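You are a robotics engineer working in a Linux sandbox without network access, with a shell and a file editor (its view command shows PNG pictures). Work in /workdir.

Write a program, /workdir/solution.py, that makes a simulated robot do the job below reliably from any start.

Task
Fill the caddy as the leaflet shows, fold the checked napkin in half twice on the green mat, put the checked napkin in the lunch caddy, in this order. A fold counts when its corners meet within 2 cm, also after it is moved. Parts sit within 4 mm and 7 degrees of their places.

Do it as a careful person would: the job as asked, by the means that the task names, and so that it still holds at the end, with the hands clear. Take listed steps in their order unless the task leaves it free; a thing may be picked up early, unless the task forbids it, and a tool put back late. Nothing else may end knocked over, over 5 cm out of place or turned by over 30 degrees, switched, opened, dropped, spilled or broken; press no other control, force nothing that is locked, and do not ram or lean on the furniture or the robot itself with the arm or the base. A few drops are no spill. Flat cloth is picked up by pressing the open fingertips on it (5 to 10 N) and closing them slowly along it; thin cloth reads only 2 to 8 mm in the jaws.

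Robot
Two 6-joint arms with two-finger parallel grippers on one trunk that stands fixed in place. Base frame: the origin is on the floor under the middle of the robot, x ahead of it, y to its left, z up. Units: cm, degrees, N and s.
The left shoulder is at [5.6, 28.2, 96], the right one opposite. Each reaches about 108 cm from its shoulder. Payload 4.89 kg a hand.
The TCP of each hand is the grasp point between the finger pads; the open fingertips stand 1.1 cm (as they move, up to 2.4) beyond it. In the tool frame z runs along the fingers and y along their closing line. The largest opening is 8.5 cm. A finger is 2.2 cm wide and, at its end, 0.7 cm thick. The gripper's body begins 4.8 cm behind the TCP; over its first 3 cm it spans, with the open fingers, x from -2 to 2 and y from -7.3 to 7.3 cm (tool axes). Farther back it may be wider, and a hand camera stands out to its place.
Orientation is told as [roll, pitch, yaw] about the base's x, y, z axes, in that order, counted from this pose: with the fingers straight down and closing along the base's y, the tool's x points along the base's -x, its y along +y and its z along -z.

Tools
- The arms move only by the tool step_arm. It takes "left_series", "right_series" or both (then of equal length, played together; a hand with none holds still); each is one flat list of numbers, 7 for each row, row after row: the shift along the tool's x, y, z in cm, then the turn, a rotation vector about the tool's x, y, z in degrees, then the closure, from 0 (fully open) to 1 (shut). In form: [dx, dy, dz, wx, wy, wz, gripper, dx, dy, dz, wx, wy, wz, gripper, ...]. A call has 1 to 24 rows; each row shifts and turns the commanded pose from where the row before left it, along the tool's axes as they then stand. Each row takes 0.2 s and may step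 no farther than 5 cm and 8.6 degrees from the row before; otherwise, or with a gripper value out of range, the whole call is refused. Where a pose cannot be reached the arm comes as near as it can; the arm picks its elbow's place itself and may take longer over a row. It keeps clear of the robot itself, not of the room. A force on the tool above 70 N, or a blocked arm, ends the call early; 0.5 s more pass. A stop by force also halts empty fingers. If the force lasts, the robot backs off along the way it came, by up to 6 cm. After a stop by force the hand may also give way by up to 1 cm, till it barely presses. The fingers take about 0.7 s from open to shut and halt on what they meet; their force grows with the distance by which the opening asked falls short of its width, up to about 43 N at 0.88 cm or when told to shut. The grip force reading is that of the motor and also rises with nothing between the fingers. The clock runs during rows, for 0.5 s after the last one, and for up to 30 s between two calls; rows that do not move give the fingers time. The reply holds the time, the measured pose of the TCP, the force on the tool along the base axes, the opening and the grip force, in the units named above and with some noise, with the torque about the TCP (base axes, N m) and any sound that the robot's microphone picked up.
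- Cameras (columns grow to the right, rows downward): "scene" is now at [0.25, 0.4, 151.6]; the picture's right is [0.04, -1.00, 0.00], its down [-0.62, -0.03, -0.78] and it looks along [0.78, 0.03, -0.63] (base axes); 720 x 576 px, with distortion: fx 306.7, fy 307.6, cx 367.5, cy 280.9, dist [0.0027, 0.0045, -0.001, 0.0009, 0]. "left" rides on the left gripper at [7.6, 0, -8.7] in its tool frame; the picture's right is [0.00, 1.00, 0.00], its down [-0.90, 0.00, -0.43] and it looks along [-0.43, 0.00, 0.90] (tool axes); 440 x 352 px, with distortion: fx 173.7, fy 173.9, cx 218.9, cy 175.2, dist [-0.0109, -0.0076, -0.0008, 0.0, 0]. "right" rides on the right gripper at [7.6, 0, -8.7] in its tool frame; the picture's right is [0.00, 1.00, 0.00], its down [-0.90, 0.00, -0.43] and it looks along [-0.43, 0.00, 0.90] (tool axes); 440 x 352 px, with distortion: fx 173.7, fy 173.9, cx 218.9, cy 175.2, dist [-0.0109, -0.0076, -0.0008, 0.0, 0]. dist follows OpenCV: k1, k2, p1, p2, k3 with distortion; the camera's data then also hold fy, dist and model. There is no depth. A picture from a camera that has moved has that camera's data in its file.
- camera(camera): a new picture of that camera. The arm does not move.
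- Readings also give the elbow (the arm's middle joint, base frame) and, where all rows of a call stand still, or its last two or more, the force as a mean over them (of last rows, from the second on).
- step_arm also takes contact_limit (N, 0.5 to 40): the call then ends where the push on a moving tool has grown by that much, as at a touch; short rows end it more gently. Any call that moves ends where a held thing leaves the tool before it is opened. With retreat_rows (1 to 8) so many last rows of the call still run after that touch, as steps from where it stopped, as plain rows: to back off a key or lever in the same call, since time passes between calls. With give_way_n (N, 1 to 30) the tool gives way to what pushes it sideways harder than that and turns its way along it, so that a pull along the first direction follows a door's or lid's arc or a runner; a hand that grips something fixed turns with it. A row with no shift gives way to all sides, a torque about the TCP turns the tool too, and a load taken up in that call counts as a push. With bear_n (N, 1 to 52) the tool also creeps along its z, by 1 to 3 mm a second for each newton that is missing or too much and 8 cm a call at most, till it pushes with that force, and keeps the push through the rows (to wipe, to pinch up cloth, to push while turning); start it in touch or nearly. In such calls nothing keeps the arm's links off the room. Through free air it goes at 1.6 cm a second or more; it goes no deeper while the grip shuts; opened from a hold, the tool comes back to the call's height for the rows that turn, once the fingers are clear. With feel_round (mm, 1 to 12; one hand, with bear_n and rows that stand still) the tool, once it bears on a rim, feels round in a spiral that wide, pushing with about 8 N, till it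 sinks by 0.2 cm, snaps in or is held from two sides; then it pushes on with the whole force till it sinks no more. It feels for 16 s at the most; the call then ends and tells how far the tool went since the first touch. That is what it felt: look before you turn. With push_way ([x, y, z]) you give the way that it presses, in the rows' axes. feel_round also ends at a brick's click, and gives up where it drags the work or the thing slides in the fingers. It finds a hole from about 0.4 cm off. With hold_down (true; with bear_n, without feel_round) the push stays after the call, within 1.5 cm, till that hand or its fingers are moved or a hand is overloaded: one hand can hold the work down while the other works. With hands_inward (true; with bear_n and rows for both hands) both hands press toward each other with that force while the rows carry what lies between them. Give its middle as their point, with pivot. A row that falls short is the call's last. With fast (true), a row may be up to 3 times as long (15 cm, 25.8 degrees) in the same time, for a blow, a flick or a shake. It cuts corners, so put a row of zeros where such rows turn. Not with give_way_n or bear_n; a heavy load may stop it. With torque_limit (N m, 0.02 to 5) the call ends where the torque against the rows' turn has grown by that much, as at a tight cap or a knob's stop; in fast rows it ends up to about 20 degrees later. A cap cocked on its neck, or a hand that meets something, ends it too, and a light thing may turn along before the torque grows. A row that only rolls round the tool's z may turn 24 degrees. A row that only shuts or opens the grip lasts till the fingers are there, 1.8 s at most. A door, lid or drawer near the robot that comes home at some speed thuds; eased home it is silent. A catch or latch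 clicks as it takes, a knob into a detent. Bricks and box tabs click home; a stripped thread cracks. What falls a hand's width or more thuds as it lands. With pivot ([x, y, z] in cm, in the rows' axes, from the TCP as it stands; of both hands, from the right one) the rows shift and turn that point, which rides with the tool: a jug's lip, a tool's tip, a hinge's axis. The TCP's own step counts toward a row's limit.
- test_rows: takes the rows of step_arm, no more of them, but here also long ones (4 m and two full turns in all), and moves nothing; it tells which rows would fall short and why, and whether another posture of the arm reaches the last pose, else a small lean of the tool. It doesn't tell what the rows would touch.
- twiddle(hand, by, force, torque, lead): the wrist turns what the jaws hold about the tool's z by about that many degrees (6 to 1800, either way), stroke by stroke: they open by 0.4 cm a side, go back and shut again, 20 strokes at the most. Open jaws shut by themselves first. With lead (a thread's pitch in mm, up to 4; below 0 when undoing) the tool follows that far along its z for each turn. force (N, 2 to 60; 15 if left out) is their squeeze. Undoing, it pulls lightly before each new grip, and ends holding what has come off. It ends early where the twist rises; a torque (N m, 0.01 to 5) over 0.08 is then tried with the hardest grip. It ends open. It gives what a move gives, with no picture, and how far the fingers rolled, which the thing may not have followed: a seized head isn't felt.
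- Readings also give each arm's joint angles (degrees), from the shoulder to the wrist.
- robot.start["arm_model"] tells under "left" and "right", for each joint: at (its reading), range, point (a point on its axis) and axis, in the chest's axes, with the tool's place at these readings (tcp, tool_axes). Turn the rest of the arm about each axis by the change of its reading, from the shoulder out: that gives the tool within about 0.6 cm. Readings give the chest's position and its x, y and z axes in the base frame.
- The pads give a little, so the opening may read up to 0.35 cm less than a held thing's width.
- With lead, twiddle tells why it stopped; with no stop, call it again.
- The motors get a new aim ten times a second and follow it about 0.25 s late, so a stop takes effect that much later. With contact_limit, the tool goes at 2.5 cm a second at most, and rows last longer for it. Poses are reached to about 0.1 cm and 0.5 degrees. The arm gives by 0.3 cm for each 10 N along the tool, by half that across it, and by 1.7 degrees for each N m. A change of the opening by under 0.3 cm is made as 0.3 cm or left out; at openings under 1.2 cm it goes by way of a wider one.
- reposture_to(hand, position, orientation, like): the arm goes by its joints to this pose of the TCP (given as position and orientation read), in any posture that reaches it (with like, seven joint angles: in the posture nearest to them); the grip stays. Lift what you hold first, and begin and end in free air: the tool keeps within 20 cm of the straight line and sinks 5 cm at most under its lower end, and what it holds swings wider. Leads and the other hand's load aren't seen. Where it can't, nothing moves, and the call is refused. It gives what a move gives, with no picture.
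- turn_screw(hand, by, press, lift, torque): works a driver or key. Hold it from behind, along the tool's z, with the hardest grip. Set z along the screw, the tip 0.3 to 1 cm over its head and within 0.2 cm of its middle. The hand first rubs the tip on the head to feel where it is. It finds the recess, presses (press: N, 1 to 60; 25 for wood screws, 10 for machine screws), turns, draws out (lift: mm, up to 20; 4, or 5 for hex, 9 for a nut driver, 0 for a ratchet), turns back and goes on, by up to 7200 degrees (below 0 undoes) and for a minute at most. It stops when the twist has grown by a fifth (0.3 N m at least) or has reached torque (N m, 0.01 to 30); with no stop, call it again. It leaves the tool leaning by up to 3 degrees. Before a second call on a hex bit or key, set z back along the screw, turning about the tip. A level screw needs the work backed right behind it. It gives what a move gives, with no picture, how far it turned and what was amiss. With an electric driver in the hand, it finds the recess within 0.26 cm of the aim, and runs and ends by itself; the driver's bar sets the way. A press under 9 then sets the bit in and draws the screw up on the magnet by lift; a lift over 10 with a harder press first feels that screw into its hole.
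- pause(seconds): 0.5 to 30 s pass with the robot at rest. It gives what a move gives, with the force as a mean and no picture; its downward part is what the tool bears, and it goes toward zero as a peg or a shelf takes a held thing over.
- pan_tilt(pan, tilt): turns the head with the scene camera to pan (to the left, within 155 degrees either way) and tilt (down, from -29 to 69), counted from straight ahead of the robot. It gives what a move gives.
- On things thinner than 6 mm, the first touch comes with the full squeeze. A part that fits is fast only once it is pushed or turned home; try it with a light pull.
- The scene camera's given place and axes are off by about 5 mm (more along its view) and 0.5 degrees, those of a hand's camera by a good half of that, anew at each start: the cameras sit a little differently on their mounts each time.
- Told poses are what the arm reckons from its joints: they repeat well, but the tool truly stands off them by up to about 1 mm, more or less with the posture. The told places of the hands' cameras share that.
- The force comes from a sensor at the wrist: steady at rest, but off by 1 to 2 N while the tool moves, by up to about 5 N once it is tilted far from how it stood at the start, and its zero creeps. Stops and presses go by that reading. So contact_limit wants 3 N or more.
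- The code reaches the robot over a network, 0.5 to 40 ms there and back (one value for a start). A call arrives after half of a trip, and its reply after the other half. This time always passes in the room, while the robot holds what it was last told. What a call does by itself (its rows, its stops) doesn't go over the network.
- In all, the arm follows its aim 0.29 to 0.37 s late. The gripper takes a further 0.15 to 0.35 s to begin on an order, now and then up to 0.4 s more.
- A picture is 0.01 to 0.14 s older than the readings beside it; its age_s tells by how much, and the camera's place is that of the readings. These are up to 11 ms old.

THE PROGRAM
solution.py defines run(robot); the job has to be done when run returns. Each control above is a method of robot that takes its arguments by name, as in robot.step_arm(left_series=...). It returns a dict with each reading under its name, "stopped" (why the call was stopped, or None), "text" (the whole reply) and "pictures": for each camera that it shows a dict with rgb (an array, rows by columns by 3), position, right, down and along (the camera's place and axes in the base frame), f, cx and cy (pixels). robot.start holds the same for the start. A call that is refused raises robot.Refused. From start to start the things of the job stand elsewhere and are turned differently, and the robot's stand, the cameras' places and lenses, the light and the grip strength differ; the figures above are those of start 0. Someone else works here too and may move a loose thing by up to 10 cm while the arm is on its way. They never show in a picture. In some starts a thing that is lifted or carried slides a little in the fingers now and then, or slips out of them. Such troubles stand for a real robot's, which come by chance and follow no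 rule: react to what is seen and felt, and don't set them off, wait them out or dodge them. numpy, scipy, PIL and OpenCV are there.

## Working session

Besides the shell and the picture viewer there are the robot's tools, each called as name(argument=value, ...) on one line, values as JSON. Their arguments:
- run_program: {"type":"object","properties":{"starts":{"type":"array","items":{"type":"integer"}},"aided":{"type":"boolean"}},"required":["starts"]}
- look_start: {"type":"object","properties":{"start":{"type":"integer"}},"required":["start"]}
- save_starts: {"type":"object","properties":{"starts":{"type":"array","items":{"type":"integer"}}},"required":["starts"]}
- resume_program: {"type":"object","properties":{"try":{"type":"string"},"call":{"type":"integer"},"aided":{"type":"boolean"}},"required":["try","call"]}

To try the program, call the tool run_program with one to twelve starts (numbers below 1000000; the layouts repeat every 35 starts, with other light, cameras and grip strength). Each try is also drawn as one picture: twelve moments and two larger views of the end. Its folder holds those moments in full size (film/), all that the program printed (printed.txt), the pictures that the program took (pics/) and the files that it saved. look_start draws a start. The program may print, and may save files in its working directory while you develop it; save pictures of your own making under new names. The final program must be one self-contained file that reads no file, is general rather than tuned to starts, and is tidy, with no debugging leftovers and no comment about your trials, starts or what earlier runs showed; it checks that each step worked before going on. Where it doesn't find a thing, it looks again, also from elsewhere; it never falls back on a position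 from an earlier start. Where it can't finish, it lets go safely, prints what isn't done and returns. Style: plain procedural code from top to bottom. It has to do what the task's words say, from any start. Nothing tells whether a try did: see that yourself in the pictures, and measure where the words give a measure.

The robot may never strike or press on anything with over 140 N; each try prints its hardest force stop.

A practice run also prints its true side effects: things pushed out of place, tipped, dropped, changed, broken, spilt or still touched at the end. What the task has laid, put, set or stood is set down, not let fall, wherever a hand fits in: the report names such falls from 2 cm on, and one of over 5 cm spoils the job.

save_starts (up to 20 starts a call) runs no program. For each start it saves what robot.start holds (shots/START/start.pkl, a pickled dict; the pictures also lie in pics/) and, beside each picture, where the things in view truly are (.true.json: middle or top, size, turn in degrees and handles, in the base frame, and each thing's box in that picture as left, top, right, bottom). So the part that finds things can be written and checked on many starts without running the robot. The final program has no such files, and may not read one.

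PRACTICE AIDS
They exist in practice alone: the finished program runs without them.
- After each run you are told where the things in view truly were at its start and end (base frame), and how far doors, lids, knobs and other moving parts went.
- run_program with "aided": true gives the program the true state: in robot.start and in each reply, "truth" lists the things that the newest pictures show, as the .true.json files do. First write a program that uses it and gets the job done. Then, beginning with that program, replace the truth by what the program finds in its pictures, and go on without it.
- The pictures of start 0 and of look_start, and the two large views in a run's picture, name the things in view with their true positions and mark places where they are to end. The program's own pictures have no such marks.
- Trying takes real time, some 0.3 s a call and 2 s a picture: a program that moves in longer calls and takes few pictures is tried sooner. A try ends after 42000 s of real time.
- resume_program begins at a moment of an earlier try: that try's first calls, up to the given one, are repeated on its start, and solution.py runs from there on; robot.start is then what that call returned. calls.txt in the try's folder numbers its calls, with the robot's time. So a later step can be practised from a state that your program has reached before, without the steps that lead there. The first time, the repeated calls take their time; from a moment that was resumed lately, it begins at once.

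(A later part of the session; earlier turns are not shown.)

run_program(starts=[410,411,412], aided=true)

```text
start 410: the program ran to its end; ended at 222 s after 131 calls; force stops 0; side effects: none; picture: runs/030_start410/film.png
truly, at the start (base frame, cm): salt shaker middle [68.5, 3.6, 77.3], turned -71.0 degrees; pepper shaker middle [85.5, 3.0, 77.3], turned -87.0 degrees; dill shaker middle [79.4, 11.0, 77.3], turned -104.0 degrees; match safe middle [67.4, -38.4, 77.8], turned -122.0 degrees; oil bottle middle [78.5, -32.4, 78.8], turned -100.0 degrees; enamel cup middle [69.4, 11.9, 76.5], turned -101.0 degrees; enamel cup middle [78.0, 4.0, 76.5], turned -97.0 degrees; enamel cup middle [70.1, -30.4, 76.5], turned -79.0 degrees; enamel cup middle [79.9, -39.3, 76.5], turned -92.0 degrees; checked napkin middle [92.0, 28.9, 74.0], its own corners [[77.0, 43.8, 74.2], [77.0, 14.0, 74.0], [107.0, 13.9, 74.0], [107.0, 44.0, 74.0]], 100% lying open; green mat top [102.5, -1.5, 74.0], turned -90.0 degrees; lunch caddy top [74.2, -13.0, 74.6], turned -90.0 degrees; lunch caddy middle [80.5, -13.0, 76.0], turned -90.0 degrees
truly, at the end (base frame, cm): salt shaker middle [68.5, -6.9, 77.9], turned -71.0 degrees; pepper shaker middle [67.4, -20.0, 77.9], turned -72.0 degrees; dill shaker middle [74.5, -13.0, 77.9], turned -144.0 degrees; match safe middle [80.5, -20.0, 78.4], turned -122.0 degrees; oil bottle middle [78.5, -32.4, 78.8], turned -100.0 degrees; enamel cup middle [81.4, -6.1, 77.1], turned -100.0 degrees; enamel cup middle [78.0, 4.0, 76.5], turned -97.0 degrees; enamel cup middle [70.1, -30.4, 76.5], turned -79.0 degrees; enamel cup middle [79.9, -39.3, 76.5], turned -92.0 degrees; checked napkin middle [92.0,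 28.9, 74.0], its own corners [[77.0, 43.8, 74.2], [77.0, 14.0, 74.0], [107.0, 13.9, 74.0], [107.0, 44.0, 74.0]], 100% lying open; green mat top [102.5, -1.5, 74.0], turned -90.0 degrees; lunch caddy top [74.2, -13.0, 74.6], turned -90.0 degrees; lunch caddy middle [80.5, -13.0, 76.0], turned -90.0 degrees
Done.

start 411: the program ran to its end; ended at 217 s after 130 calls; force stops 0; side effects: none; picture: runs/030_start411/film.png
truly, at the start (base frame, cm): salt shaker middle [66.9, 6.5, 77.3], turned -105.0 degrees; pepper shaker middle [90.9, 2.9, 77.3], turned -80.0 degrees; dill shaker middle [76.4, 9.5, 77.3], turned -83.0 degrees; match safe middle [71.0, -40.0, 77.8], turned -90.0 degrees; oil bottle middle [81.7, -30.2, 78.8], turned -102.0 degrees; enamel cup middle [67.9, 15.4, 76.5], turned -57.0 degrees; enamel cup middle [77.7, 3.3, 76.5], turned -90.0 degrees; enamel cup middle [71.1, -32.7, 76.5], turned -77.0 degrees; enamel cup middle [80.6, -37.8, 76.5], turned -114.0 degrees; checked napkin middle [92.0, 28.9, 74.0], its own corners [[77.0, 43.8, 74.2], [77.0, 14.0, 74.0], [107.0, 13.9, 74.0], [107.0, 44.0, 74.0]], 100% lying open; green mat top [102.5, -1.5, 74.0], turned -90.0 degrees; lunch caddy top [74.2, -13.0, 74.6], turned -90.0 degrees; lunch caddy middle [80.5, -13.0, 76.0], turned -90.0 degrees; wing nut middle [94.0, 47.0, 76.9], turned -10.0 degrees; crank handle middle [99.0, 46.9, 77.5], turned 180.0 degrees
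truly, at the end (base frame, cm): salt shaker middle [81.4, -6.1, 77.9], turned -105.0 degrees; pepper shaker middle [80.5, -19.9, 77.9], turned -80.0 degrees; dill shaker middle [67.4, -20.0, 77.9], turned -123.0 degrees; match safe middle [74.4, -13.2, 78.4], turned -140.0 degrees; oil bottle middle [68.6, -7.0, 79.4], turned -122.0 degrees; enamel cup middle [67.9, 15.4, 76.5], turned -57.0 degrees; enamel cup middle [77.7, 3.3, 76.5], turned -90.0 degrees; enamel cup middle [71.1, -32.7, 76.5], turned -77.0 degrees; enamel cup middle [80.6, -37.8, 76.5], turned -114.0 degrees; checked napkin middle [92.0, 28.9, 74.0], its own corners [[77.0, 43.8, 74.2], [77.0, 14.0, 74.0], [107.0, 13.9, 74.0], [107.0, 44.0, 74.0]], 100% lying open; green mat top [102.5, -1.5, 74.0], turned -90.0 degrees; lunch caddy top [74.2, -13.0, 74.6], turned -90.0 degrees; lunch caddy middle [80.5, -13.0, 76.0], turned -90.0 degrees
Done.

start 412: the program ran to its end; ended at 197 s after 114 calls; force stops 0; side effects: none; picture: runs/030_start412/film.png
truly, at the start (base frame, cm): salt shaker middle [70.4, 6.7, 77.3], turned -86.0 degrees; pepper shaker middle [89.4, 2.9, 77.3], turned -88.0 degrees; dill shaker middle [77.8, 10.6, 77.3], turned -85.0 degrees; match safe middle [69.0, -39.3, 77.8], turned -110.0 degrees; oil bottle middle [77.3, -29.5, 78.8], turned -96.0 degrees; enamel cup middle [71.1, 14.9, 76.5], turned -78.0 degrees; enamel cup middle [78.1, 3.4, 76.5], turned -90.0 degrees; enamel cup middle [66.9, -30.2, 76.5], turned -81.0 degrees; enamel cup middle [77.6, -39.8, 76.5], turned -101.0 degrees; checked napkin middle [92.0, 28.9, 74.0], its own corners [[77.0, 43.8, 74.2], [77.0, 14.0, 74.0], [107.0, 13.9, 74.0], [107.0, 44.0, 74.0]],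 100% lying open; green mat top [102.5, -1.5, 74.0], turned -90.0 degrees; lunch caddy top [74.2, -13.0, 74.6], turned -90.0 degrees; wing nut middle [94.0, 47.0, 76.9], turned -10.0 degrees; lunch caddy middle [80.5, -13.0, 76.0], turned -90.0 degrees
truly, at the end (base frame, cm): salt shaker middle [67.6, -20.1, 77.9], turned -87.0 degrees; pepper shaker middle [68.6, -7.2, 77.9], turned -109.0 degrees; dill shaker middle [80.7, -20.0, 77.9], turned -95.0 degrees; match safe middle [81.6, -6.1, 78.4], turned -110.0 degrees; oil bottle middle [77.3, -29.5, 78.8], turned -96.0 degrees; enamel cup middle [71.1, 14.9, 76.5], turned -78.0 degrees; enamel cup middle [78.1, 3.4, 76.5], turned -90.0 degrees; enamel cup middle [66.9, -30.2, 76.5], turned -81.0 degrees; enamel cup middle [70.7, -38.4, 76.5], turned -102.0 degrees; checked napkin middle [92.0, 28.9, 74.0], its own corners [[77.0, 43.8, 74.2], [77.0, 14.0, 74.0], [107.0, 13.9, 74.0], [107.0, 44.0, 74.0]], 100% lying open; green mat top [102.5, -1.5, 74.0], turned -90.0 degrees; lunch caddy top [74.2, -13.0, 74.6], turned -90.0 degrees; lunch caddy middle [80.5, -13.0, 76.0], turned -90.0 degrees
Done.
```

```bash
cd /workdir; ls; wc -l src/*; ls runs | tail -12; cat dev/mk.sh
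```

```text
__pycache__
dev
pics
runs
shots
solution.py
src
start0
   73 src/a_head.py
  155 src/b_motion.py
  479 src/c_vision.py
  431 src/d_fill.py
  336 src/e_napkin.py
   22 src/z_run.py
 1496 total
028_start401
028_start402
028_start403
028_start404
028_start405
029_start401
029_start402
029_start403
029_start405
030_start410
030_start411
030_start412
#!/bin/bash
# mk.sh dev [extra files] | final
cd /workdir
if [ "$1" = final ]; then cat src/[a-z]_*.py | grep -v '#DBG' > solution.py; else shift; cat src/[a-z]_*.py "$@" dev/hooks.py > solution.py; fi
python -m py_compile solution.py && wc -l solution.py
```

```bash
cd /workdir; cat src/a_head.py src/b_motion.py
```

```text
"""Fill the lunch caddy, fold the checked napkin twice and lay it in the caddy's tray.

Lengths are in cm, angles in degrees, places in the robot's base frame unless said otherwise.
"""
import functools
import itertools

import cv2
import numpy as np
from scipy.ndimage import gaussian_filter1d
from scipy.optimize import least_squares
from scipy.spatial.transform import Rotation

UP = np.array([0.0, 0.0, 1.0])
FINGERS_DOWN = np.diag([-1.0, 1.0, -1.0])
HANDS = ('left', 'right')
ARM_BASE = {'left': np.array([6.0, 42.0, 96.0]), 'right': np.array([6.0, -42.0, 96.0])}
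WIDE = 8.5

# The caddy in its own frame: origin on the mat under its middle, x toward the end with the holes.
CADDY_HALF = np.array([17.5, 11.3])
RIM, BLOCK_TOP, FLOOR = 4.0, 2.9, 0.6
BLOCK_FRONT = 4.12
HOLES = {'left cup': (14.0, 7.38, 2.82), 'middle cup': (14.0, 0.0, 2.82), 'oil': (14.0, -7.38, 2.12),
         'salt': (7.92, 8.08, 1.68), 'pepper': (7.92, 2.69, 1.68), 'dill': (7.92, -2.69, 1.68),
         'matches': (7.92, -8.08, 1.68)}

# The leaflet's steps: what goes into which hole, and how high its foot then stands.
LEAFLET = [('cup', 'left cup', FLOOR), ('cup', 'middle cup', FLOOR),
           ('cup', 'left cup', FLOOR + 4.1), ('cup', 'middle cup', FLOOR + 4.1), ('oil', 'oil', FLOOR),
           ('salt', 'salt', FLOOR), ('pepper', 'pepper', FLOOR), ('dill', 'dill', FLOOR),
           ('matches', 'matches', FLOOR)]

# Parts are round. hold: height of the grasp point over the foot; seam: height at which a cap or lid begins;
# sides: (from, to, radius); patches: (height, radius, colour); rings: (height, radius, from, to, whence) of edges,
# in degrees round from the side in view, that show to a camera between two heights along the part.
ALWAYS, ABOVE, BESIDE, BELOW = (-np.inf, np.inf), (8, np.inf), (-np.inf, 8), (-np.inf, -1)
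SHAKER = dict(radius=1.56, height=6.7, hold=5.6, seam=5.4, sides=[(0.5, 5.2, 1.52), (5.7, 6.3, 1.52)],
              rings=[(0.03, 1.48, 6, 66, ALWAYS), (5.46, 1.56, 6, 66, ALWAYS), (6.58, 1.46, 100, 174, ABOVE),
                     (6.58, 1.46, 6, 66, BESIDE), (0.03, 1.48, 100, 174, BELOW)])
PARTS = {
    'cup': dict(radius=2.68, height=5.0, hold=4.9, sides=[(1.2, 4.4, 2.66)],
                rings=[(0.0, 2.27, 4, 36, ALWAYS), (4.75, 2.7, 6, 66, ALWAYS), (4.91, 2.34, 6, 66, ABOVE),
                       (4.92, 2.36, 100, 174, ABOVE), (4.95, 2.68, 70, 130, ABOVE),
                       (0.9, 2.66, 6, 66, BESIDE), (0.0, 2.27, 100, 174, BELOW)],
                patches=[(1.8, 2.68, 'blue'), (3.0, 2.68, 'blue'), (4.1, 2.68, 'blue'), (5.0, 1.2, 'blue')]),
    'oil': dict(radius=2.0, height=9.7, hold=6.6, sides=[(0.6, 6.3, 1.97), (8.8, 9.5, 1.02)],
                rings=[(0.08, 1.93, 6, 66, ALWAYS), (8.51, 0.98, 10, 60, ALWAYS), (9.68, 0.96, 105, 170, ABOVE),
                       (9.68, 0.96, 10, 60, BESIDE), (0.08, 1.93, 100, 174, BELOW)],
                patches=[(1.2, 2.0, 'yellow'), (2.6, 2.0, 'yellow'), (7.1, 1.7, 'yellow'), (9.7, 0.3, 'red')]),
    'matches': dict(radius=1.6, height=7.6, hold=6.6, seam=6.0, sides=[(0.5, 5.8, 1.52), (6.3, 7.3, 1.63)],
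                    rings=[(0.02, 1.5, 6, 66, ALWAYS), (7.48, 1.57, 100, 174, ABOVE),
                           (7.48, 1.57, 6, 66, BESIDE), (0.02, 1.5, 100, 174, BELOW)],
                    patches=[(1.0, 1.56, 'orange'), (2.0, 1.56, 'orange'), (3.1, 1.56, 'orange'),
                             (6.7, 1.65, 'orange')]),
    **{kind: dict(SHAKER, patches=[(0.9, 1.56, colour), (1.8, 1.56, colour), (2.7, 1.56, colour), (6.6, 0.7, 'grey')])
       for kind, colour in (('salt', 'grey'), ('pepper', 'black'), ('dill', 'green'))}}

# The napkin's side; how far it hangs over the table's edge to be taken; how far in from its corners it is held.
NAPKIN, OVERHANG, INSET = 30.0, 2.2, 1.5

# Colours, each a line through shades: log of red/green, blue/green and brightness, against the mat's.
COLOURS = {'mat': ((0, 0, -0.8), (0, 0, 0.3)),
           'wood': ((0.25, -0.04, 0.45), (0.55, -0.35, 0.0)),
           'red': ((0.6, 0.17, 0.1), (1.3, 0.05, -0.5)),
           'grey': ((0.15, 0.09, -0.5), (0.25, 0.2, 0.7)),
           'blue': ((-0.05, 0.17, -0.8), (-0.1, 0.85, -1.6), (-0.2, 0.7, -0.4), (0.38, 0.35, -0.9)),
           'black': ((0.07, -0.05, -2.2), (0.07, -0.05, -1.2), (0.25, 0.21, -0.6), (0.43, 0.0, -1.4)),
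           'green': ((-0.13, -0.17, -0.9), (-0.3, -0.45, -1.2), (-0.14, -0.24, -0.2)),
           'yellow': ((0.1, -0.25, -0.8), (0.45, -1.3, -0.5), (0.28, -0.5, 0.3)),
           'orange': ((0.68, -0.3, -0.8), (1.05, -0.8, -0.6), (0.68, -0.2, 0.1))}

state = {}


# ---------------------------------------------------------------- moving the arms

def unit(vector):
    return np.asarray(vector, float) / np.linalg.norm(vector)


def turned(axis, angle):
    return Rotation.from_rotvec(np.asarray(axis, float) * angle, degrees=True).as_matrix()


def bearing(vector):
    return float(np.degrees(np.arctan2(vector[1], vector[0])))


def hand_axes(tilt=0.0, heading=0.0):
    """Tool axes with the fingers leaning by tilt toward heading and closing across that heading."""
    return Rotation.from_euler('yz', [-tilt, heading], degrees=True).as_matrix() @ FINGERS_DOWN


def reading(hand, name):
    return state['reply'][f'{hand}_{name}']


def measured(hand):
    axes = Rotation.from_euler('xyz', reading(hand, 'orientation'), degrees=True).as_matrix() @ FINGERS_DOWN
    return np.array(reading(hand, 'position'), float), axes


def tip_depth(width):
    """How far the fingertips stand beyond the grasp point at this opening."""
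    return np.sqrt(5.75 ** 2 - (width / 2 - 0.57) ** 2) - 3.3


def spare_reach(hand, position, axes):
    """The length of arm that a pose leaves unused."""
    wrist = position - 24.2 * axes[:, 2] - ARM_BASE[hand]
    offset = 13.4 if hand == 'right' else -13.4
    swing = np.arctan2(wrist[1], wrist[0]) - np.arcsin(offset / max(np.hypot(*wrist[:2]), 14))
    normal = np.array([-np.sin(swing), np.cos(swing), 0])
    return 81.7 - np.linalg.norm(wrist - offset * normal - 10 * unit(np.cross(axes[:, 2], normal)))


def within_reach(hand, position, axes):
    """The pose, drawn back toward the arm's base as far as is needed to reach it."""
    position = np.array(position, float)
    inward = unit((ARM_BASE[hand] - position) * [1, 1, 0])
    while spare_reach(hand, position, axes) < 1.0:
        position = position + 0.5 * inward
    return position, axes


def viewing_pose(hand, spot, distance, way=(-0.17, 0)):
    """The most upright pose within reach from which a hand's camera sees a spot on the mat, that way off the tool."""
    for tilt in range(0, 46, 3):
        axes = hand_axes(tilt, bearing(spot - ARM_BASE[hand][:2]))
        position, ray = [*spot, state['table']] - axes @ [7.6, 0, -8.7], axes @ unit([*way, 1])
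        position = position - ray * max(distance, (position[2] - state['table'] - 14) / ray[2])
        if spare_reach(hand, position, axes) > 1.5:
            break
    return position, axes


@functools.cache
def hand_balls(width):
    """Balls (x, y, z, radius in the tool frame) that cover the gripper and, last, its wrist and camera."""
    h, tip = width / 2, tip_depth(width)
    half = [(x, h + r, tip - back, r) for x in (-0.8, 0, 0.8)
            for back, r in ((0.3, 0.37), (1.0, 0.42), (1.8, 0.5), (2.6, 0.58), (3.4, 0.68))]
    half += [(x, h + 0.8, tip - 4.5, 0.7) for x in (-1.3, 0, 1.3)]
    half += [(x, h + 1.7, tip - 4.4, 0.7) for x in (-0.6, 0.6)]
    half += [(x, y, z, 0.75) for x in (-0.6, 0.6) for y, z in np.linspace((h + 2.5, tip - 5.1), (6.2, -7.8), 5)]
    half += [(x, y, z, 0.7) for x in (-1.3, 1.3) for y, z in np.linspace((h + 0.8, tip - 4.5), (1.3, -7.7), 5)]
    body = [(0, 0, -7, 2.2), (0, 0, -10, 4.1), (0, 0, -14, 4.2), (0, 0, -19, 4.6), (8.2, 0, -10, 2.4), (5, 0, -11, 1.3)]
    return np.array(half + [(x, -y, z, r) for x, y, z, r in half] + body)


def underside(axes, width):
    """How far the hand reaches below its grasp point."""
    balls = hand_balls(width)
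    return (balls[:, 3] - balls[:, :3] @ axes[2]).max()


def clearance(position, axes, width, posts):
    """The least gap between the hand and upright cylinders (x, y, radius, top)."""
    balls = hand_balls(width)
    centres = position + balls[:, :3] @ axes.T
    posts = np.array(posts, float).reshape(-1, 4)
    beside = np.linalg.norm(centres[:, None, :2] - posts[:, :2], axis=2) - posts[:, 2]
    above = centres[:, None, 2] - posts[:, 3]
    gap = np.hypot(np.maximum(beside, 0), np.maximum(above, 0)) + np.minimum(np.maximum(beside, above), 0)
    return (gap - balls[:, 3:]).min(initial=99.0)


def play(robot, ways, **options):
    """Run ways (hand: list of position, axes, opening) together; returns why they were stopped, or None."""
    last = {hand: measured(hand) for hand in ways}
    for first in range(0, len(next(iter(ways.values()))), 24):
        series = {}
        for hand, way in ways.items():
            rows = []
            for position, axes, width in way[first:first + 24]:
                here, here_axes = last[hand]
                rows += [*here_axes.T @ (position - here),
                         *Rotation.from_matrix(here_axes.T @ axes).as_rotvec(degrees=True), 1 - width / WIDE]
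                last[hand], state['width'][hand] = (position, axes), width
            series[f'{hand}_series'] = [float(number) for number in rows]
        state['reply'] = robot.step_arm(**series, **options)
        if state['reply']['stopped']:
            if 'as much as was asked' not in state['reply']['stopped']: log('STOP', state['reply']['stopped'])  #DBG
            return state['reply']['stopped']
    for hand in ways:  #DBG
        if 'bear_n' not in options and np.linalg.norm(measured(hand)[0] - last[hand][0]) > 0.5: log('STRAYED', hand, measured(hand)[0] - last[hand][0], [l for l in state['reply']['text'].split('\n') if ': [' not in l and len(l) > 40])  #DBG
    return None


def move(robot, routes, step=3.5, width=None, rest=1, **options):
    """Take each hand through its poses (hand: list of position, axes), all hands reaching theirs together."""
    ways = {hand: [] for hand in routes}
    last = {hand: measured(hand) for hand in routes}
    for poses in zip(*routes.values()):
        changes = {hand: (np.asarray(position, float) - last[hand][0],
                          Rotation.from_matrix(last[hand][1].T @ axes).as_rotvec(degrees=True))
                   for hand, (position, axes) in zip(routes, poses)}
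        rows = max(max(np.linalg.norm(offset) / step, np.linalg.norm(turn) / 7.5) for offset, turn in changes.values())
        for hand, (offset, turn) in changes.items():
            position, axes = last[hand]
            opening = state['width'][hand] if width is None else width
            ways[hand] += [(position + offset * share, axes @ turned(turn, share), opening)
                           for share in np.linspace(0, 1, int(rows) + 2)[1:]]
            last[hand] = ways[hand][-1][:2]
    return play(robot, {hand: way + way[-1:] * rest for hand, way in ways.items()}, **options)


def shift(robot, hands, offset, **options):
    """Move the hands by an offset without turning them."""
    return move(robot, {hand: [(measured(hand)[0] + offset, measured(hand)[1])] for hand in hands}, **options)


def set_jaws(robot, hands, widths, **options):
    return play(robot, {hand: [(*measured(hand), width) for width in widths] for hand in hands}, **options)


def travel(robot, hand, position, axes, width=None, height=15.0):
    """Go to a pose with an empty hand, at a height over the mat that clears everything on it."""
    here, here_axes = measured(hand)
    position, axes = within_reach(hand, position, axes)
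    height += state['table']
    if here[2] < height - 1:
        move(robot, {hand: [within_reach(hand, [*here[:2], height], here_axes)]}, step=3.0, rest=0)
    route = [within_reach(hand, [*position[:2], height], axes)] if position[2] < height - 1 else []
    move(robot, {hand: route + [(position, axes)]}, step=4.0, width=width, rest=2)
    if np.linalg.norm(measured(hand)[0] - position) > 0.5:
        move(robot, {hand: [(position, axes)]})
```

```bash
cd /workdir; cat src/c_vision.py
```

```text
# ---------------------------------------------------------------- pictures

def eye_of(pic, mount=None):
    """The camera's true place and axes: the told ones, with the right camera's mount error taken out."""
    if mount is None:
        mount = state['mount'] if pic['name'] == 'right' else np.zeros(6)
    axes = np.array([pic['right'], pic['down'], pic['along']]).T
    return pic['position'] + axes @ mount[:3], axes @ turned(mount[3:], 1)


def project(pic, points, mount=None):
    """Pixels (column, row) of points; those behind the camera land outside the picture."""
    eye, axes = eye_of(pic, mount)
    seen = (np.asarray(points, float) - eye) @ axes
    x, y = np.moveaxis(np.clip(seen[..., :2] / np.maximum(seen[..., 2:], 1e-3), -1.8, 1.8), -1, 0)
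    k1, k2, p1, p2, k3 = pic['dist']
    r = np.minimum(x * x + y * y, 3.0)
    grow = 1 + k1 * r + k2 * r ** 2 + k3 * r ** 3
    return np.stack([pic['cx'] + pic['f'] * (x * grow + 2 * p1 * x * y + p2 * (r + 2 * x * x)),
                     pic['cy'] + pic['fy'] * (y * grow + p1 * (r + 2 * y * y) + 2 * p2 * x * y)], -1)


def pick(image, pixels):
    """The image's values at the nearest pixels, its border's for those outside."""
    return image[np.clip(np.rint(pixels[..., 1]), 0, image.shape[0] - 1).astype(int),
                 np.clip(np.rint(pixels[..., 0]), 0, image.shape[1] - 1).astype(int)]


def colour_shares(rgb):
    """For each colour, how surely each pixel has it; the mat's own colour sets the white balance."""
    rgb = cv2.GaussianBlur(rgb, (0, 0), 0.6)
    red, green, blue = np.moveaxis(rgb, -1, 0)
    greenish = (green > 1.03 * red) & (green > 1.1 * blue) & (green > 50)
    if greenish.mean() > 0.01:
        state['mat colour'] = np.median(rgb[greenish], axis=0)
    logs = np.log((rgb + 6) / (state['mat colour'] + 6))
    spread = np.array([0.08, 0.1, 0.3], np.float32)
    shade = np.stack([logs[..., 0] - logs[..., 1], logs[..., 2] - logs[..., 1], logs.mean(-1)], -1) / spread
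    misses = np.full((len(COLOURS), *rgb.shape[:2]), np.inf, np.float32)
    for miss, line in zip(misses, COLOURS.values()):
        line = np.array(line, np.float32) / spread
        for first, step in zip(line, np.diff(line, axis=0)):
            along = np.clip((shade - first) @ step / (step @ step), 0, 1)
            np.minimum(miss, np.linalg.norm(shade - first - along[..., None] * step, axis=-1), out=miss)
    weights = np.exp(-2.5 * (misses - np.min(misses, axis=0)))
    return dict(zip(COLOURS, weights / weights.sum(0)))


def take(robot, camera='right'):
    """A new picture, with its colours and a mask of the pixels that the hand leaves free."""
    pic = dict(robot.camera(camera=camera)['pictures'][camera], name=camera)
    pic['rgb'] = pic['rgb'].astype(np.float32)
    pic['colours'] = colour_shares(pic['rgb'])
    free = np.zeros(pic['rgb'].shape[:2], np.uint8)
    free[3:-3, 3:-3] = 1
    if camera != 'scene':
        position, axes = measured(camera)
        balls = hand_balls(reading(camera, 'grip_width'))[:-5]
        centres = position + balls[:, :3] @ axes.T
        depths = (centres - pic['position']) @ pic['along']
        for pixel, radius in zip(project(pic, centres), balls[:, 3] * pic['f'] / depths):
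            cv2.circle(free, tuple(int(v) for v in pixel), int(1.25 * radius + (4 if radius > 13 else 1)), 0, -1)
    pic['free'] = free
    return pic


def ring(foot, axis, height, radius, angles, toward=(1, 0.01, 0.01)):
    """Points round an axis; angles (radians) count from the side that faces the direction toward."""
    front = toward - axis * np.sum(toward * axis, axis=-1, keepdims=True)
    front = (front / np.linalg.norm(front, axis=-1, keepdims=True))[..., None, :]
    angles = np.asarray(angles, float)[:, None]
    side = np.cross(axis, front)
    return (foot + axis * height)[..., None, :] + radius * (np.cos(angles) * front + np.sin(angles) * side)


def cover(mask, pixels):
    cv2.fillConvexPoly(mask, cv2.convexHull(pixels.astype(np.int32)), 0)


def free_of(pic, bodies):
    """The picture's mask of free pixels without those that these parts (kind, foot, axis) cover."""
    free = pic['free'].copy()
    for kind, foot, axis in bodies:
        part = PARTS[kind]
        ends = [ring(foot, axis, height, part['radius'] + 0.2, np.arange(12) * np.pi / 6)
                for height in (0, part['height'])]
        cover(free, project(pic, np.concatenate(ends)))
    return free


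def edge_strengths(pic, pixels, normals, reach):
    """How sharply the colour changes along each normal, in quarter pixels out to reach on both sides."""
    offsets = np.arange(-reach - 2, reach + 2.1, 0.25)
    spots = (pixels[:, None] + normals[:, None] * offsets[:, None]).astype(np.float32)
    values = cv2.remap(pic['rgb'], spots[..., 0], spots[..., 1], cv2.INTER_CUBIC)
    return np.linalg.norm(gaussian_filter1d(values, 2.5, axis=1, order=1), axis=2)[:, 8:-8]


def edge_pixels(pic, free, shape, values):
    """Where a shape's edges should show: pixels, normals and whether each is in free view."""
    pixels, ahead = shape(values, pic)
    along = (ahead - pixels) / np.maximum(np.linalg.norm(ahead - pixels, axis=1, keepdims=True), 1e-9)
    return pixels, along[:, ::-1] * [1, -1], pick(free, pixels) > 0


def search_edges(views, shape, values, spans, count=13):
    """The values, within spans of the given ones, that lay a shape's edges best on those in the views."""
    trials = np.stack(np.meshgrid(*[np.linspace(-span, span, count) for span in spans]), -1).reshape(-1, len(spans))
    score = np.zeros(len(trials))
    for pic, free in views:
        pixels, normals, seen = edge_pixels(pic, free, shape, values)
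        slopes = [((shape(values + nudge, pic)[0] - pixels) * normals).sum(1) / 0.01
                  for nudge in 0.01 * np.eye(len(values))]
        offsets = (trials @ slopes)[:, seen]
        if seen.any():
            reach = int(min(np.abs(offsets).max(), 40)) + 1
            strength = edge_strengths(pic, pixels[seen], normals[seen], reach)
            strength = cv2.GaussianBlur(strength / (strength + 2.5), (13, 1), 2)
            columns = np.clip(np.rint(4 * (offsets + reach)), 0, 8 * reach).astype(int)
            score += strength[np.arange(seen.sum()), columns].sum(1)
    return values + trials[score.argmax()]


def fit_edges(views, shape, values, spreads, reaches=(2.5, 1.5, 1.5)):
    """Fit a shape's values to the edges in views (picture, mask); also gives the share of its edges found."""
    start = values = np.array(values, float)
    for reach in reaches:
        targets, expected = [], 0
        for pic, free in views:
            pixels, normals, seen = edge_pixels(pic, free, shape, values)
            strength = edge_strengths(pic, pixels, normals, reach)
            best = np.clip(strength.argmax(1), 1, strength.shape[1] - 2)
            before, peak, after = (strength[np.arange(len(best)), best + k] for k in (-1, 0, 1))
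            fine = np.clip(0.5 * (before - after) / np.minimum(before - 2 * peak + after, -1e-6), -1, 1)
            found = seen & (peak >= before) & (peak >= after) & (peak > 1.0)
            targets.append((pic, pixels + normals * ((best + fine) / 4 - reach)[:, None], normals, found))
            expected += seen.sum()

        def misses(trial):
            return np.concatenate([((shape(trial, pic)[0] - spots) * normals).sum(1)[found]
                                   for pic, spots, normals, found in targets] + [0.3 * (trial - start) / spreads])

        fit = least_squares(misses, values, loss='cauchy', f_scale=0.4, max_nfev=12)
        values = fit.x
    return values, np.sum(np.abs(fit.fun[:-len(values)]) < 0.7) / max(expected, 20)


def table_grid(low, high, pitch, height=0.0):
    """Points on a level grid between two corners, so high over the mat."""
    x, y = np.meshgrid(np.arange(low[0], high[0], pitch), np.arange(low[1], high[1], pitch), indexing='ij')
    return np.stack([x, y, np.full(x.shape, state['table'] + height)], -1)


# ---------------------------------------------------------------- the caddy

def on_caddy(points, pose=None):
    """Base frame places of points given in the caddy's frame; a pose is x, y, turn and the mat's height."""
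    x, y, turn, table = (*state['caddy'], state['table']) if pose is None else pose
    return np.asarray(points, float) @ turned(UP, turn).T + [x, y, table]


def in_caddy(points):
    return (points - on_caddy([0, 0, 0])) @ turned(UP, state['caddy'][2])


def caddy_edges():
    """Points on the caddy's top edges, and points a little farther along those edges."""
    length, width = CADDY_HALF
    lines = [((length, -width, BLOCK_TOP), (length, width, BLOCK_TOP)),
             ((BLOCK_FRONT, -width + 1, BLOCK_TOP), (BLOCK_FRONT, width - 1, BLOCK_TOP))]
    lines += [((BLOCK_FRONT, y, BLOCK_TOP), (length, y, BLOCK_TOP)) for y in (-width, width)]
    both = []
    for ahead in (0, 0.003):
        shares = np.linspace(0.05, 0.95, 16)[:, None] + ahead
        points = [np.add(first, shares * np.subtract(second, first)) for first, second in lines]
        points += [ring(np.array([x, y, 0]), UP, BLOCK_TOP, radius, np.arange(28) * np.pi / 14 + ahead)
                   for x, y, radius in HOLES.values()]
        both.append(np.concatenate(points))
    return np.array(both)


CADDY_EDGES = caddy_edges()


def caddy_shape(values, pic):
    return project(pic, on_caddy(CADDY_EDGES, (*values, state['table'])))


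def spot_caddy(pic):
    """A rough pose of the caddy: a wooden rectangle of its size with the mat all round it."""
    grid = table_grid((45, -65), (125, 65), 0.5, BLOCK_TOP)
    pixels = project(pic, grid)
    colours = {name: pick(share * pic['free'], pixels) for name, share in pic['colours'].items()}
    wooden = colours['wood'] + colours['orange'] + 0.5 * (colours['grey'] + colours['yellow']) - colours['mat']
    offsets = np.stack(np.meshgrid(*[np.arange(-25, 25.1, 0.5)] * 2, indexing='ij'), -1)
    best = (0.0, None)
    for turn in range(-30, 31, 3):
        beyond = (np.abs(offsets @ turned(UP, turn)[:2, :2]) - CADDY_HALF).max(-1)
        inside, outside = (beyond < 0) & (beyond > -4), (beyond > 0) & (beyond < 4)
        score = cv2.filter2D(wooden.astype(np.float32), -1, inside / inside.sum() - outside / outside.sum(),
                             borderType=cv2.BORDER_CONSTANT)
        if score.max() > best[0]:
            best = (score.max(), np.array([*grid.reshape(-1, 3)[score.argmax(), :2], turn]))
    log('spot_caddy', best)  #DBG
    return best[1] if best[0] > 0.7 else None


def calibrate(pics):
    """From several views of the caddy, learn the right camera's mount error and the mat's height."""
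    def shape(values, pic):
        return project(pic, on_caddy(CADDY_EDGES, values[:4]), values[4:])

    start = [*state['caddy'], state['table'], *state['mount']]
    values, share = fit_edges([(pic, pic['free']) for pic in pics], shape, start,
                              [2, 2, 5, 2, 0.3, 0.3, 0.3, 0.4, 0.4, 0.4], reaches=(6, 4, 3, 2, 1.5, 1.5))
    log('calibrate', values, share)  #DBG
    if share > 0.6:
        state.update(caddy=values[:3], table=values[3], mount=values[4:])
    return share > 0.6


def track_caddy(pic, bodies, spans=(0.6, 0.6, 1.5)):
    """Bring the caddy's pose up to date from one picture; False if it isn't near where it was."""
    views = [(pic, free_of(pic, bodies))]
    start = search_edges(views, caddy_shape, state['caddy'], spans)
    values, share = fit_edges(views, caddy_shape, start, [0.3, 0.3, 0.5])
    log('track', values, share)  #DBG
    if share > 0.5:
        state['caddy'] = values
    return share > 0.5


# ---------------------------------------------------------------- the parts

def seat_of(hole, level):
    return on_caddy([*HOLES[hole][:2], level])


def depth_of(level):
    """How deep a part whose foot stands so high is sunk in the block, or in the cup under it."""
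    return BLOCK_TOP - FLOOR if level == FLOOR else 0.9


def seated_bodies():
    return [(kind, seat_of(hole, level), UP) for kind, hole, level in LEAFLET[:state['seated']]]


def known_bodies(but=None):
    """The seated parts and the loose ones, but for the loose one with this index."""
    return seated_bodies() + [body for index, body in enumerate(state['loose']) if index != but]


def middle_of(kind, foot, axis):
    return foot + axis * PARTS[kind]['height'] / 2


def part_outline(pic, kind, foot, axis, sunk=0.0):
    """Points on the edges of a part, sunk so deep in a hole, and a little farther along; hidden ones out of sight."""
    part, toward = PARTS[kind], eye_of(pic)[0] - foot
    front = unit(toward - axis * (toward @ axis))
    flank = np.arccos(min(part['radius'] / (toward @ front), 0.9))
    spots = [(height, radius, side * angle, 0, 0.01, *whence) for height, radius, first, last, whence in part['rings']
             for angle in np.radians(np.linspace(first, last, 6)) for side in (-1, 1)]
    spots += [(height, radius, side * flank, 0.01, 0, *ALWAYS) for low, high, radius in part['sides']
              for height in np.arange(low, high, 0.5) for side in (-1, 1)]
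    height, radius, angle, rise, turn, low, high = np.array([spot for spot in spots if spot[0] >= sunk]).T[..., None]
    height, angle = np.array([height, height + rise]), np.array([angle, angle + turn])
    points = foot + height * axis + radius * (np.cos(angle) * front + np.sin(angle) * np.cross(axis, front))
    return np.where((low < toward @ axis) & (toward @ axis <= high), points, foot + 1000 * np.array(pic['right']))


def colour_score(views, kind, feet, axis):
    """How well the colours in the views agree with a part of this kind at each of the feet, up to 1."""
    part = PARTS[kind]
    total, weight = 0.0, 0.0
    for pic, free in views:
        toward = eye_of(pic)[0] - feet
        slant = np.linalg.norm(np.cross(toward, axis), axis=-1) - part['radius']
        trust = np.clip(2.5 * slant / np.linalg.norm(toward, axis=-1), 0, 1) * 20 / np.linalg.norm(toward, axis=-1)
        height, radius, body = part['patches'][1]
        probes = [(*patch, (-0.7, 0, 0.7), 1 / 12) for patch in part['patches']]
        probes += [(height, radius + 0.7, body, (-1.6, 1.6), -0.2), (-0.9, radius, body, (-0.4, 0.4), -0.1)]
        for height, radius, colour, angles, worth in probes:
            pixels = project(pic, ring(feet, axis, height, radius, angles, toward))
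            seen = pick(free, pixels) * trust[..., None]
            total = total + worth * (seen * pick(pic['colours'][colour], pixels)).sum(-1)
            weight = weight + max(worth, 0) * seen.sum(-1)
    return total / np.maximum(weight, 0.4)


def fit_standing(views, kind, foot, span=0.8, sunk=0.0):
    """Refine where an upright part stands; also gives the share of its edges found."""
    def shape(values, pic):
        return project(pic, part_outline(pic, kind, np.array([*values, foot[2]]), UP, sunk))

    values, share = fit_edges(views, shape, search_edges(views, shape, foot[:2], (span, span)), [1, 1])
    return np.array([*values, foot[2]]), share


def fit_held(pic, kind, foot, axis, margin):
    """The foot and axis of a held part; it has slid or swung between the pads if that fits better by margin."""
    position, axes = measured('right')

    def pose(values):
        swing = turned(axes[:, 1], values[1])
        return position + swing @ (foot + values[0] * axis - position), swing @ axis

    def shape(values, pic):
        return project(pic, part_outline(pic, kind, *pose(values)))

    views = [(pic, pic['free'])]
    unmoved = fit_edges(views, shape, [0, 0], [0.01, 0.1])[1]
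    starts = [search_edges(views, shape, np.array([slide, 0]), (0.9, 15), 25) for slide in (-0.2, -1.8)]
    fits = [fit_edges(views, shape, start, [0.3, 3]) for start in [np.zeros(2)] + starts]
    values, share = max(fits, key=lambda fit: fit[1])
    log('held', kind, unmoved, values, share)  #DBG
    return pose(values) if share > max(unmoved + margin, 0.4) else (foot, axis)


def resting_height(points):
    """How high over the mat a thing at these places rests: on the mat, in the tray or on the block."""
    local = in_caddy(points)
    within = (np.abs(local[..., :2]) < CADDY_HALF).all(-1)
    return within * np.where(local[..., 0] > BLOCK_FRONT, BLOCK_TOP, FLOOR)


def views_of(pics, foot, bodies):
    """The pictures with masks of what the hand, the caddy's walls and these other parts leave in view of a part."""
    (length, width), views = CADDY_HALF, []
    for pic in pics:
        free = free_of(pic, [body for body in bodies if 1.0 < np.linalg.norm(body[1][:2] - foot[:2]) and
                             np.linalg.norm(body[1] - pic['position']) < np.linalg.norm(foot - pic['position'])])
        eye, place = in_caddy(pic['position']), in_caddy(foot)
        for across, wall in ((0, [(-length, 0.8 - length), (-width, width)]),
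                             (1, [(-length, BLOCK_FRONT), (-width, 0.8 - width)]),
                             (1, [(-length, BLOCK_FRONT), (width - 0.8, width)])):
            if (eye[across] > np.mean(wall[across])) != (place[across] > np.mean(wall[across])):
                cover(free, project(pic, on_caddy(list(itertools.product(*wall, (0, RIM + 0.15))))))
        views.append((pic, free))
    return views


def lacking(bodies):
    """The kind of each part that is neither seated nor among these bodies."""
    wanted, kinds = ([entry[0] for entry in entries] for entries in (LEAFLET[state['seated']:], bodies))
    return [kind for index, kind in enumerate(wanted) if wanted[:index].count(kind) >= kinds.count(kind)]


def crowded(body, others):
    """Whether a part would take up the room of one of the others."""
    return any(np.linalg.norm(middle_of(*body) - middle_of(*other)) <
               PARTS[body[0]]['radius'] + PARTS[other[0]]['radius'] - 0.6 for other in others)


def search_grid(pitch):
    """The places where a loose part may be, at the height on which it would rest."""
    grid = table_grid(state['caddy'][:2] - [23, 40], state['caddy'][:2] + [28, 50], pitch)
    return grid + UP * resting_height(grid)[..., None]


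def find_standing(pics):
    """The parts (kind, foot, axis) that are not known yet and plainly stand upright in the pictures."""
    grid, wanted, known = search_grid(0.5), lacking(state['loose']), known_bodies()
    views = [(pic, pic['free']) for pic in pics]
    candidates = []
    for kind in set(wanted):
        score = colour_score(views, kind, grid, UP)
        for _, foot, _ in known:
            score[np.linalg.norm(grid[..., :2] - foot[:2], axis=-1) < 3] = 0
        for _ in range(wanted.count(kind) + 3):
            rough = grid.reshape(-1, 3)[score.argmax()]
            if score.max() > 0.35:
                foot, share = fit_standing(views, kind, rough)
                candidates.append((share * colour_score(views, kind, foot, UP), (kind, foot, UP)))
            score[np.linalg.norm(grid - rough, axis=-1) < 2.5] = 0
    found = []
    for worth, body in sorted(candidates, key=lambda candidate: -candidate[0]):
        if worth > 0.2: log('  cand', *body[:2], worth, 'TAKEN' * bool(worth > 0.38 and body[0] in lacking(state['loose'] + found) and not crowded(body, found + known)))  #DBG
        if worth > 0.38 and body[0] in lacking(state['loose'] + found) and not crowded(body, found + known):
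            found.append(body)
    return found


# ---------------------------------------------------------------- parts that have fallen

def suspects(views, earlier, kind):
    """Places, the likeliest first, that show a part's colour in these views and did not in the earlier ones."""
    _, radius, colour = PARTS[kind]['patches'][0]
    grid = search_grid(0.4) + UP * radius
    shares = [sum(pick(pic['colours'][colour] * free, project(pic, grid)) for pic, free in some) /
              np.maximum(sum(pick(free, project(pic, grid)) for pic, free in some), 1.5) for some in (views, earlier)]
    score = cv2.GaussianBlur(shares[0] - shares[1], (0, 0), 2.5)
    places = []
    while len(places) < 3 and score.max() > 0.12:
        places.append(grid.reshape(-1, 3)[score.argmax()])
        log('  suspect', kind, places[-1], score.max())  #DBG
        score[np.linalg.norm(grid - places[-1], axis=-1) < 4.5] = 0
    return places


def edge_directions(pic):
    """For each pixel, how much the edges around it face each way: the three numbers of a structure tensor."""
    across, down = (cv2.Sobel(pic['rgb'], cv2.CV_32F, *order) / 8 for order in ((1, 0), (0, 1)))
    tensor = np.stack([(across * across).sum(2), (across * down).sum(2), (down * down).sum(2)], -1)
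    return cv2.GaussianBlur(tensor / (tensor[..., :1] + tensor[..., 2:] + 60), (0, 0), 1.5)


def edge_score(views, directions, kind, feet, axis):
    """How well the edges in the views agree with a part at each of the feet, which lie near each other."""
    total, weight = 0.0, 0.0
    for (pic, free), tensor in zip(views, directions):
        outline = part_outline(pic, kind, feet.mean(0), axis)
        x, y = np.diff(project(pic, outline), axis=0)[0].T
        facing = np.stack([y * y - x * x / 2, -3 * x * y, x * x - y * y / 2], -1) / (x * x + y * y + 1e-12)[:, None]
        pixels = project(pic, outline[0] + (feet - feet.mean(0))[:, None])
        total = total + (pick(free, pixels) * (pick(tensor, pixels) * facing).sum(-1)).sum(-1)
        weight = weight + pick(free, pixels).sum(-1)
    return total / np.maximum(weight, 60)


def seam_shows(views, kind, foot, axis):
    """From -1 to 1: how much more sharply a part's colour changes where its cap begins than at its other end."""
    part, sharpness = PARTS[kind], np.full(2, 1e-4)
    if 'seam' not in part:
        return 0.0
    heights = part['seam'] + np.linspace(-0.7, 0.7, 29)
    for pic, free in views:
        toward = eye_of(pic)[0] - middle_of(kind, foot, axis)
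        pixels = project(pic, [[ring(foot, axis, height, part['radius'], np.linspace(-0.7, 0.7, 15), toward)
                                for height in end] for end in (heights, part['height'] - heights)]).astype(np.float32)
        if pick(free, pixels).all():
            profiles = [cv2.remap(pic['rgb'], *end.transpose(2, 0, 1), cv2.INTER_CUBIC).mean(1) for end in pixels]
            bends = gaussian_filter1d(np.log(np.maximum(profiles, 0) + 6), 2, axis=1, order=2)[:, 5:-5]
            sharpness += np.linalg.norm(bends, axis=2).max(1) * np.linalg.norm(np.cross(unit(toward), axis)) ** 2
    return (sharpness[0] - sharpness[1]) / sharpness.sum()


def fit_fallen(views, kind, middle, axis):
    """Refine the foot and axis of a part that lies or leans; also gives the share of its edges found."""
    across = unit(np.cross(axis, [0.001, 0, 1]))

    def pose(values):
        leaned = unit(axis + values[3] * across + values[4] * np.cross(across, axis))
        return middle + values[:3] - leaned * PARTS[kind]['height'] / 2, leaned

    def shape(values, pic):
        return project(pic, part_outline(pic, kind, *pose(values)))

    start = search_edges(views, shape, np.zeros(5), (0.45, 0.45, 0.3, 0.15, 0.15), 7)
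    values, share = fit_edges(views, shape, start, [1, 1, 0.5, 0.3, 0.3])
    return (*pose(values), share)


def fit_anyhow(views, kind, place):
    """The part (kind, foot, axis) near a place, standing, leaning or lying, that fits the views best; and how well."""
    part, rough = PARTS[kind], []
    directions = [edge_directions(pic) for pic, _ in views]
    grid = table_grid(place - 2.8, place + 2.9, 0.4).reshape(-1, 3)
    grid = np.vstack([grid + UP * (resting_height(grid)[:, None] + raised) for raised in (0, 0.6, -0.6, 1.5, 3)])
    for tilt in (0, 22, 45, 68, 90, 112, 180):
        for yaw in np.linspace(0, 360, max(round(24 * np.sin(np.radians(tilt))), 1), endpoint=False):
            axis = turned(UP, yaw) @ turned([0, 1, 0], tilt) @ UP
            rise = part['radius'] * np.hypot(*axis[:2]) + part['height'] / 2 * abs(axis[2])
            feet = grid + UP * rise - axis * part['height'] / 2
            colour = colour_score(views, kind, feet, axis)
            likely = np.argsort(-colour)[:200]
            score = np.maximum(colour[likely] + 0.2, 0) * edge_score(views, directions, kind, feet[likely], axis)
            rough.append((score.max(), feet[likely[score.argmax()]], axis))
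    foot, share = fit_standing(views, kind, np.array([*rough[0][1][:2], state['table'] + resting_height(rough[0][1])]))
    fits = [(share * colour_score(views, kind, foot, UP) + 0.05, (kind, foot, UP))]
    for _, foot, axis in sorted(rough[1:], key=lambda guess: -guess[0])[:4]:
        both = [fit_fallen(views, kind, middle_of(kind, foot, axis), way) for way in (axis, -axis)]
        log('    both', [(middle_of(kind, *fit[:2]), fit[1], fit[2], colour_score(views, kind, *fit[:2]), seam_shows(views, kind, *fit[:2])) for fit in both])  #DBG
        foot, axis, share = max(both, key=lambda fit: fit[2] + 0.3 * seam_shows(views, kind, *fit[:2]))
        if axis[2] < 0.98:
            fits.append((share * colour_score(views, kind, foot, axis), (kind, foot, axis)))
    return max(fits, key=lambda fit: fit[0])[::-1]
```

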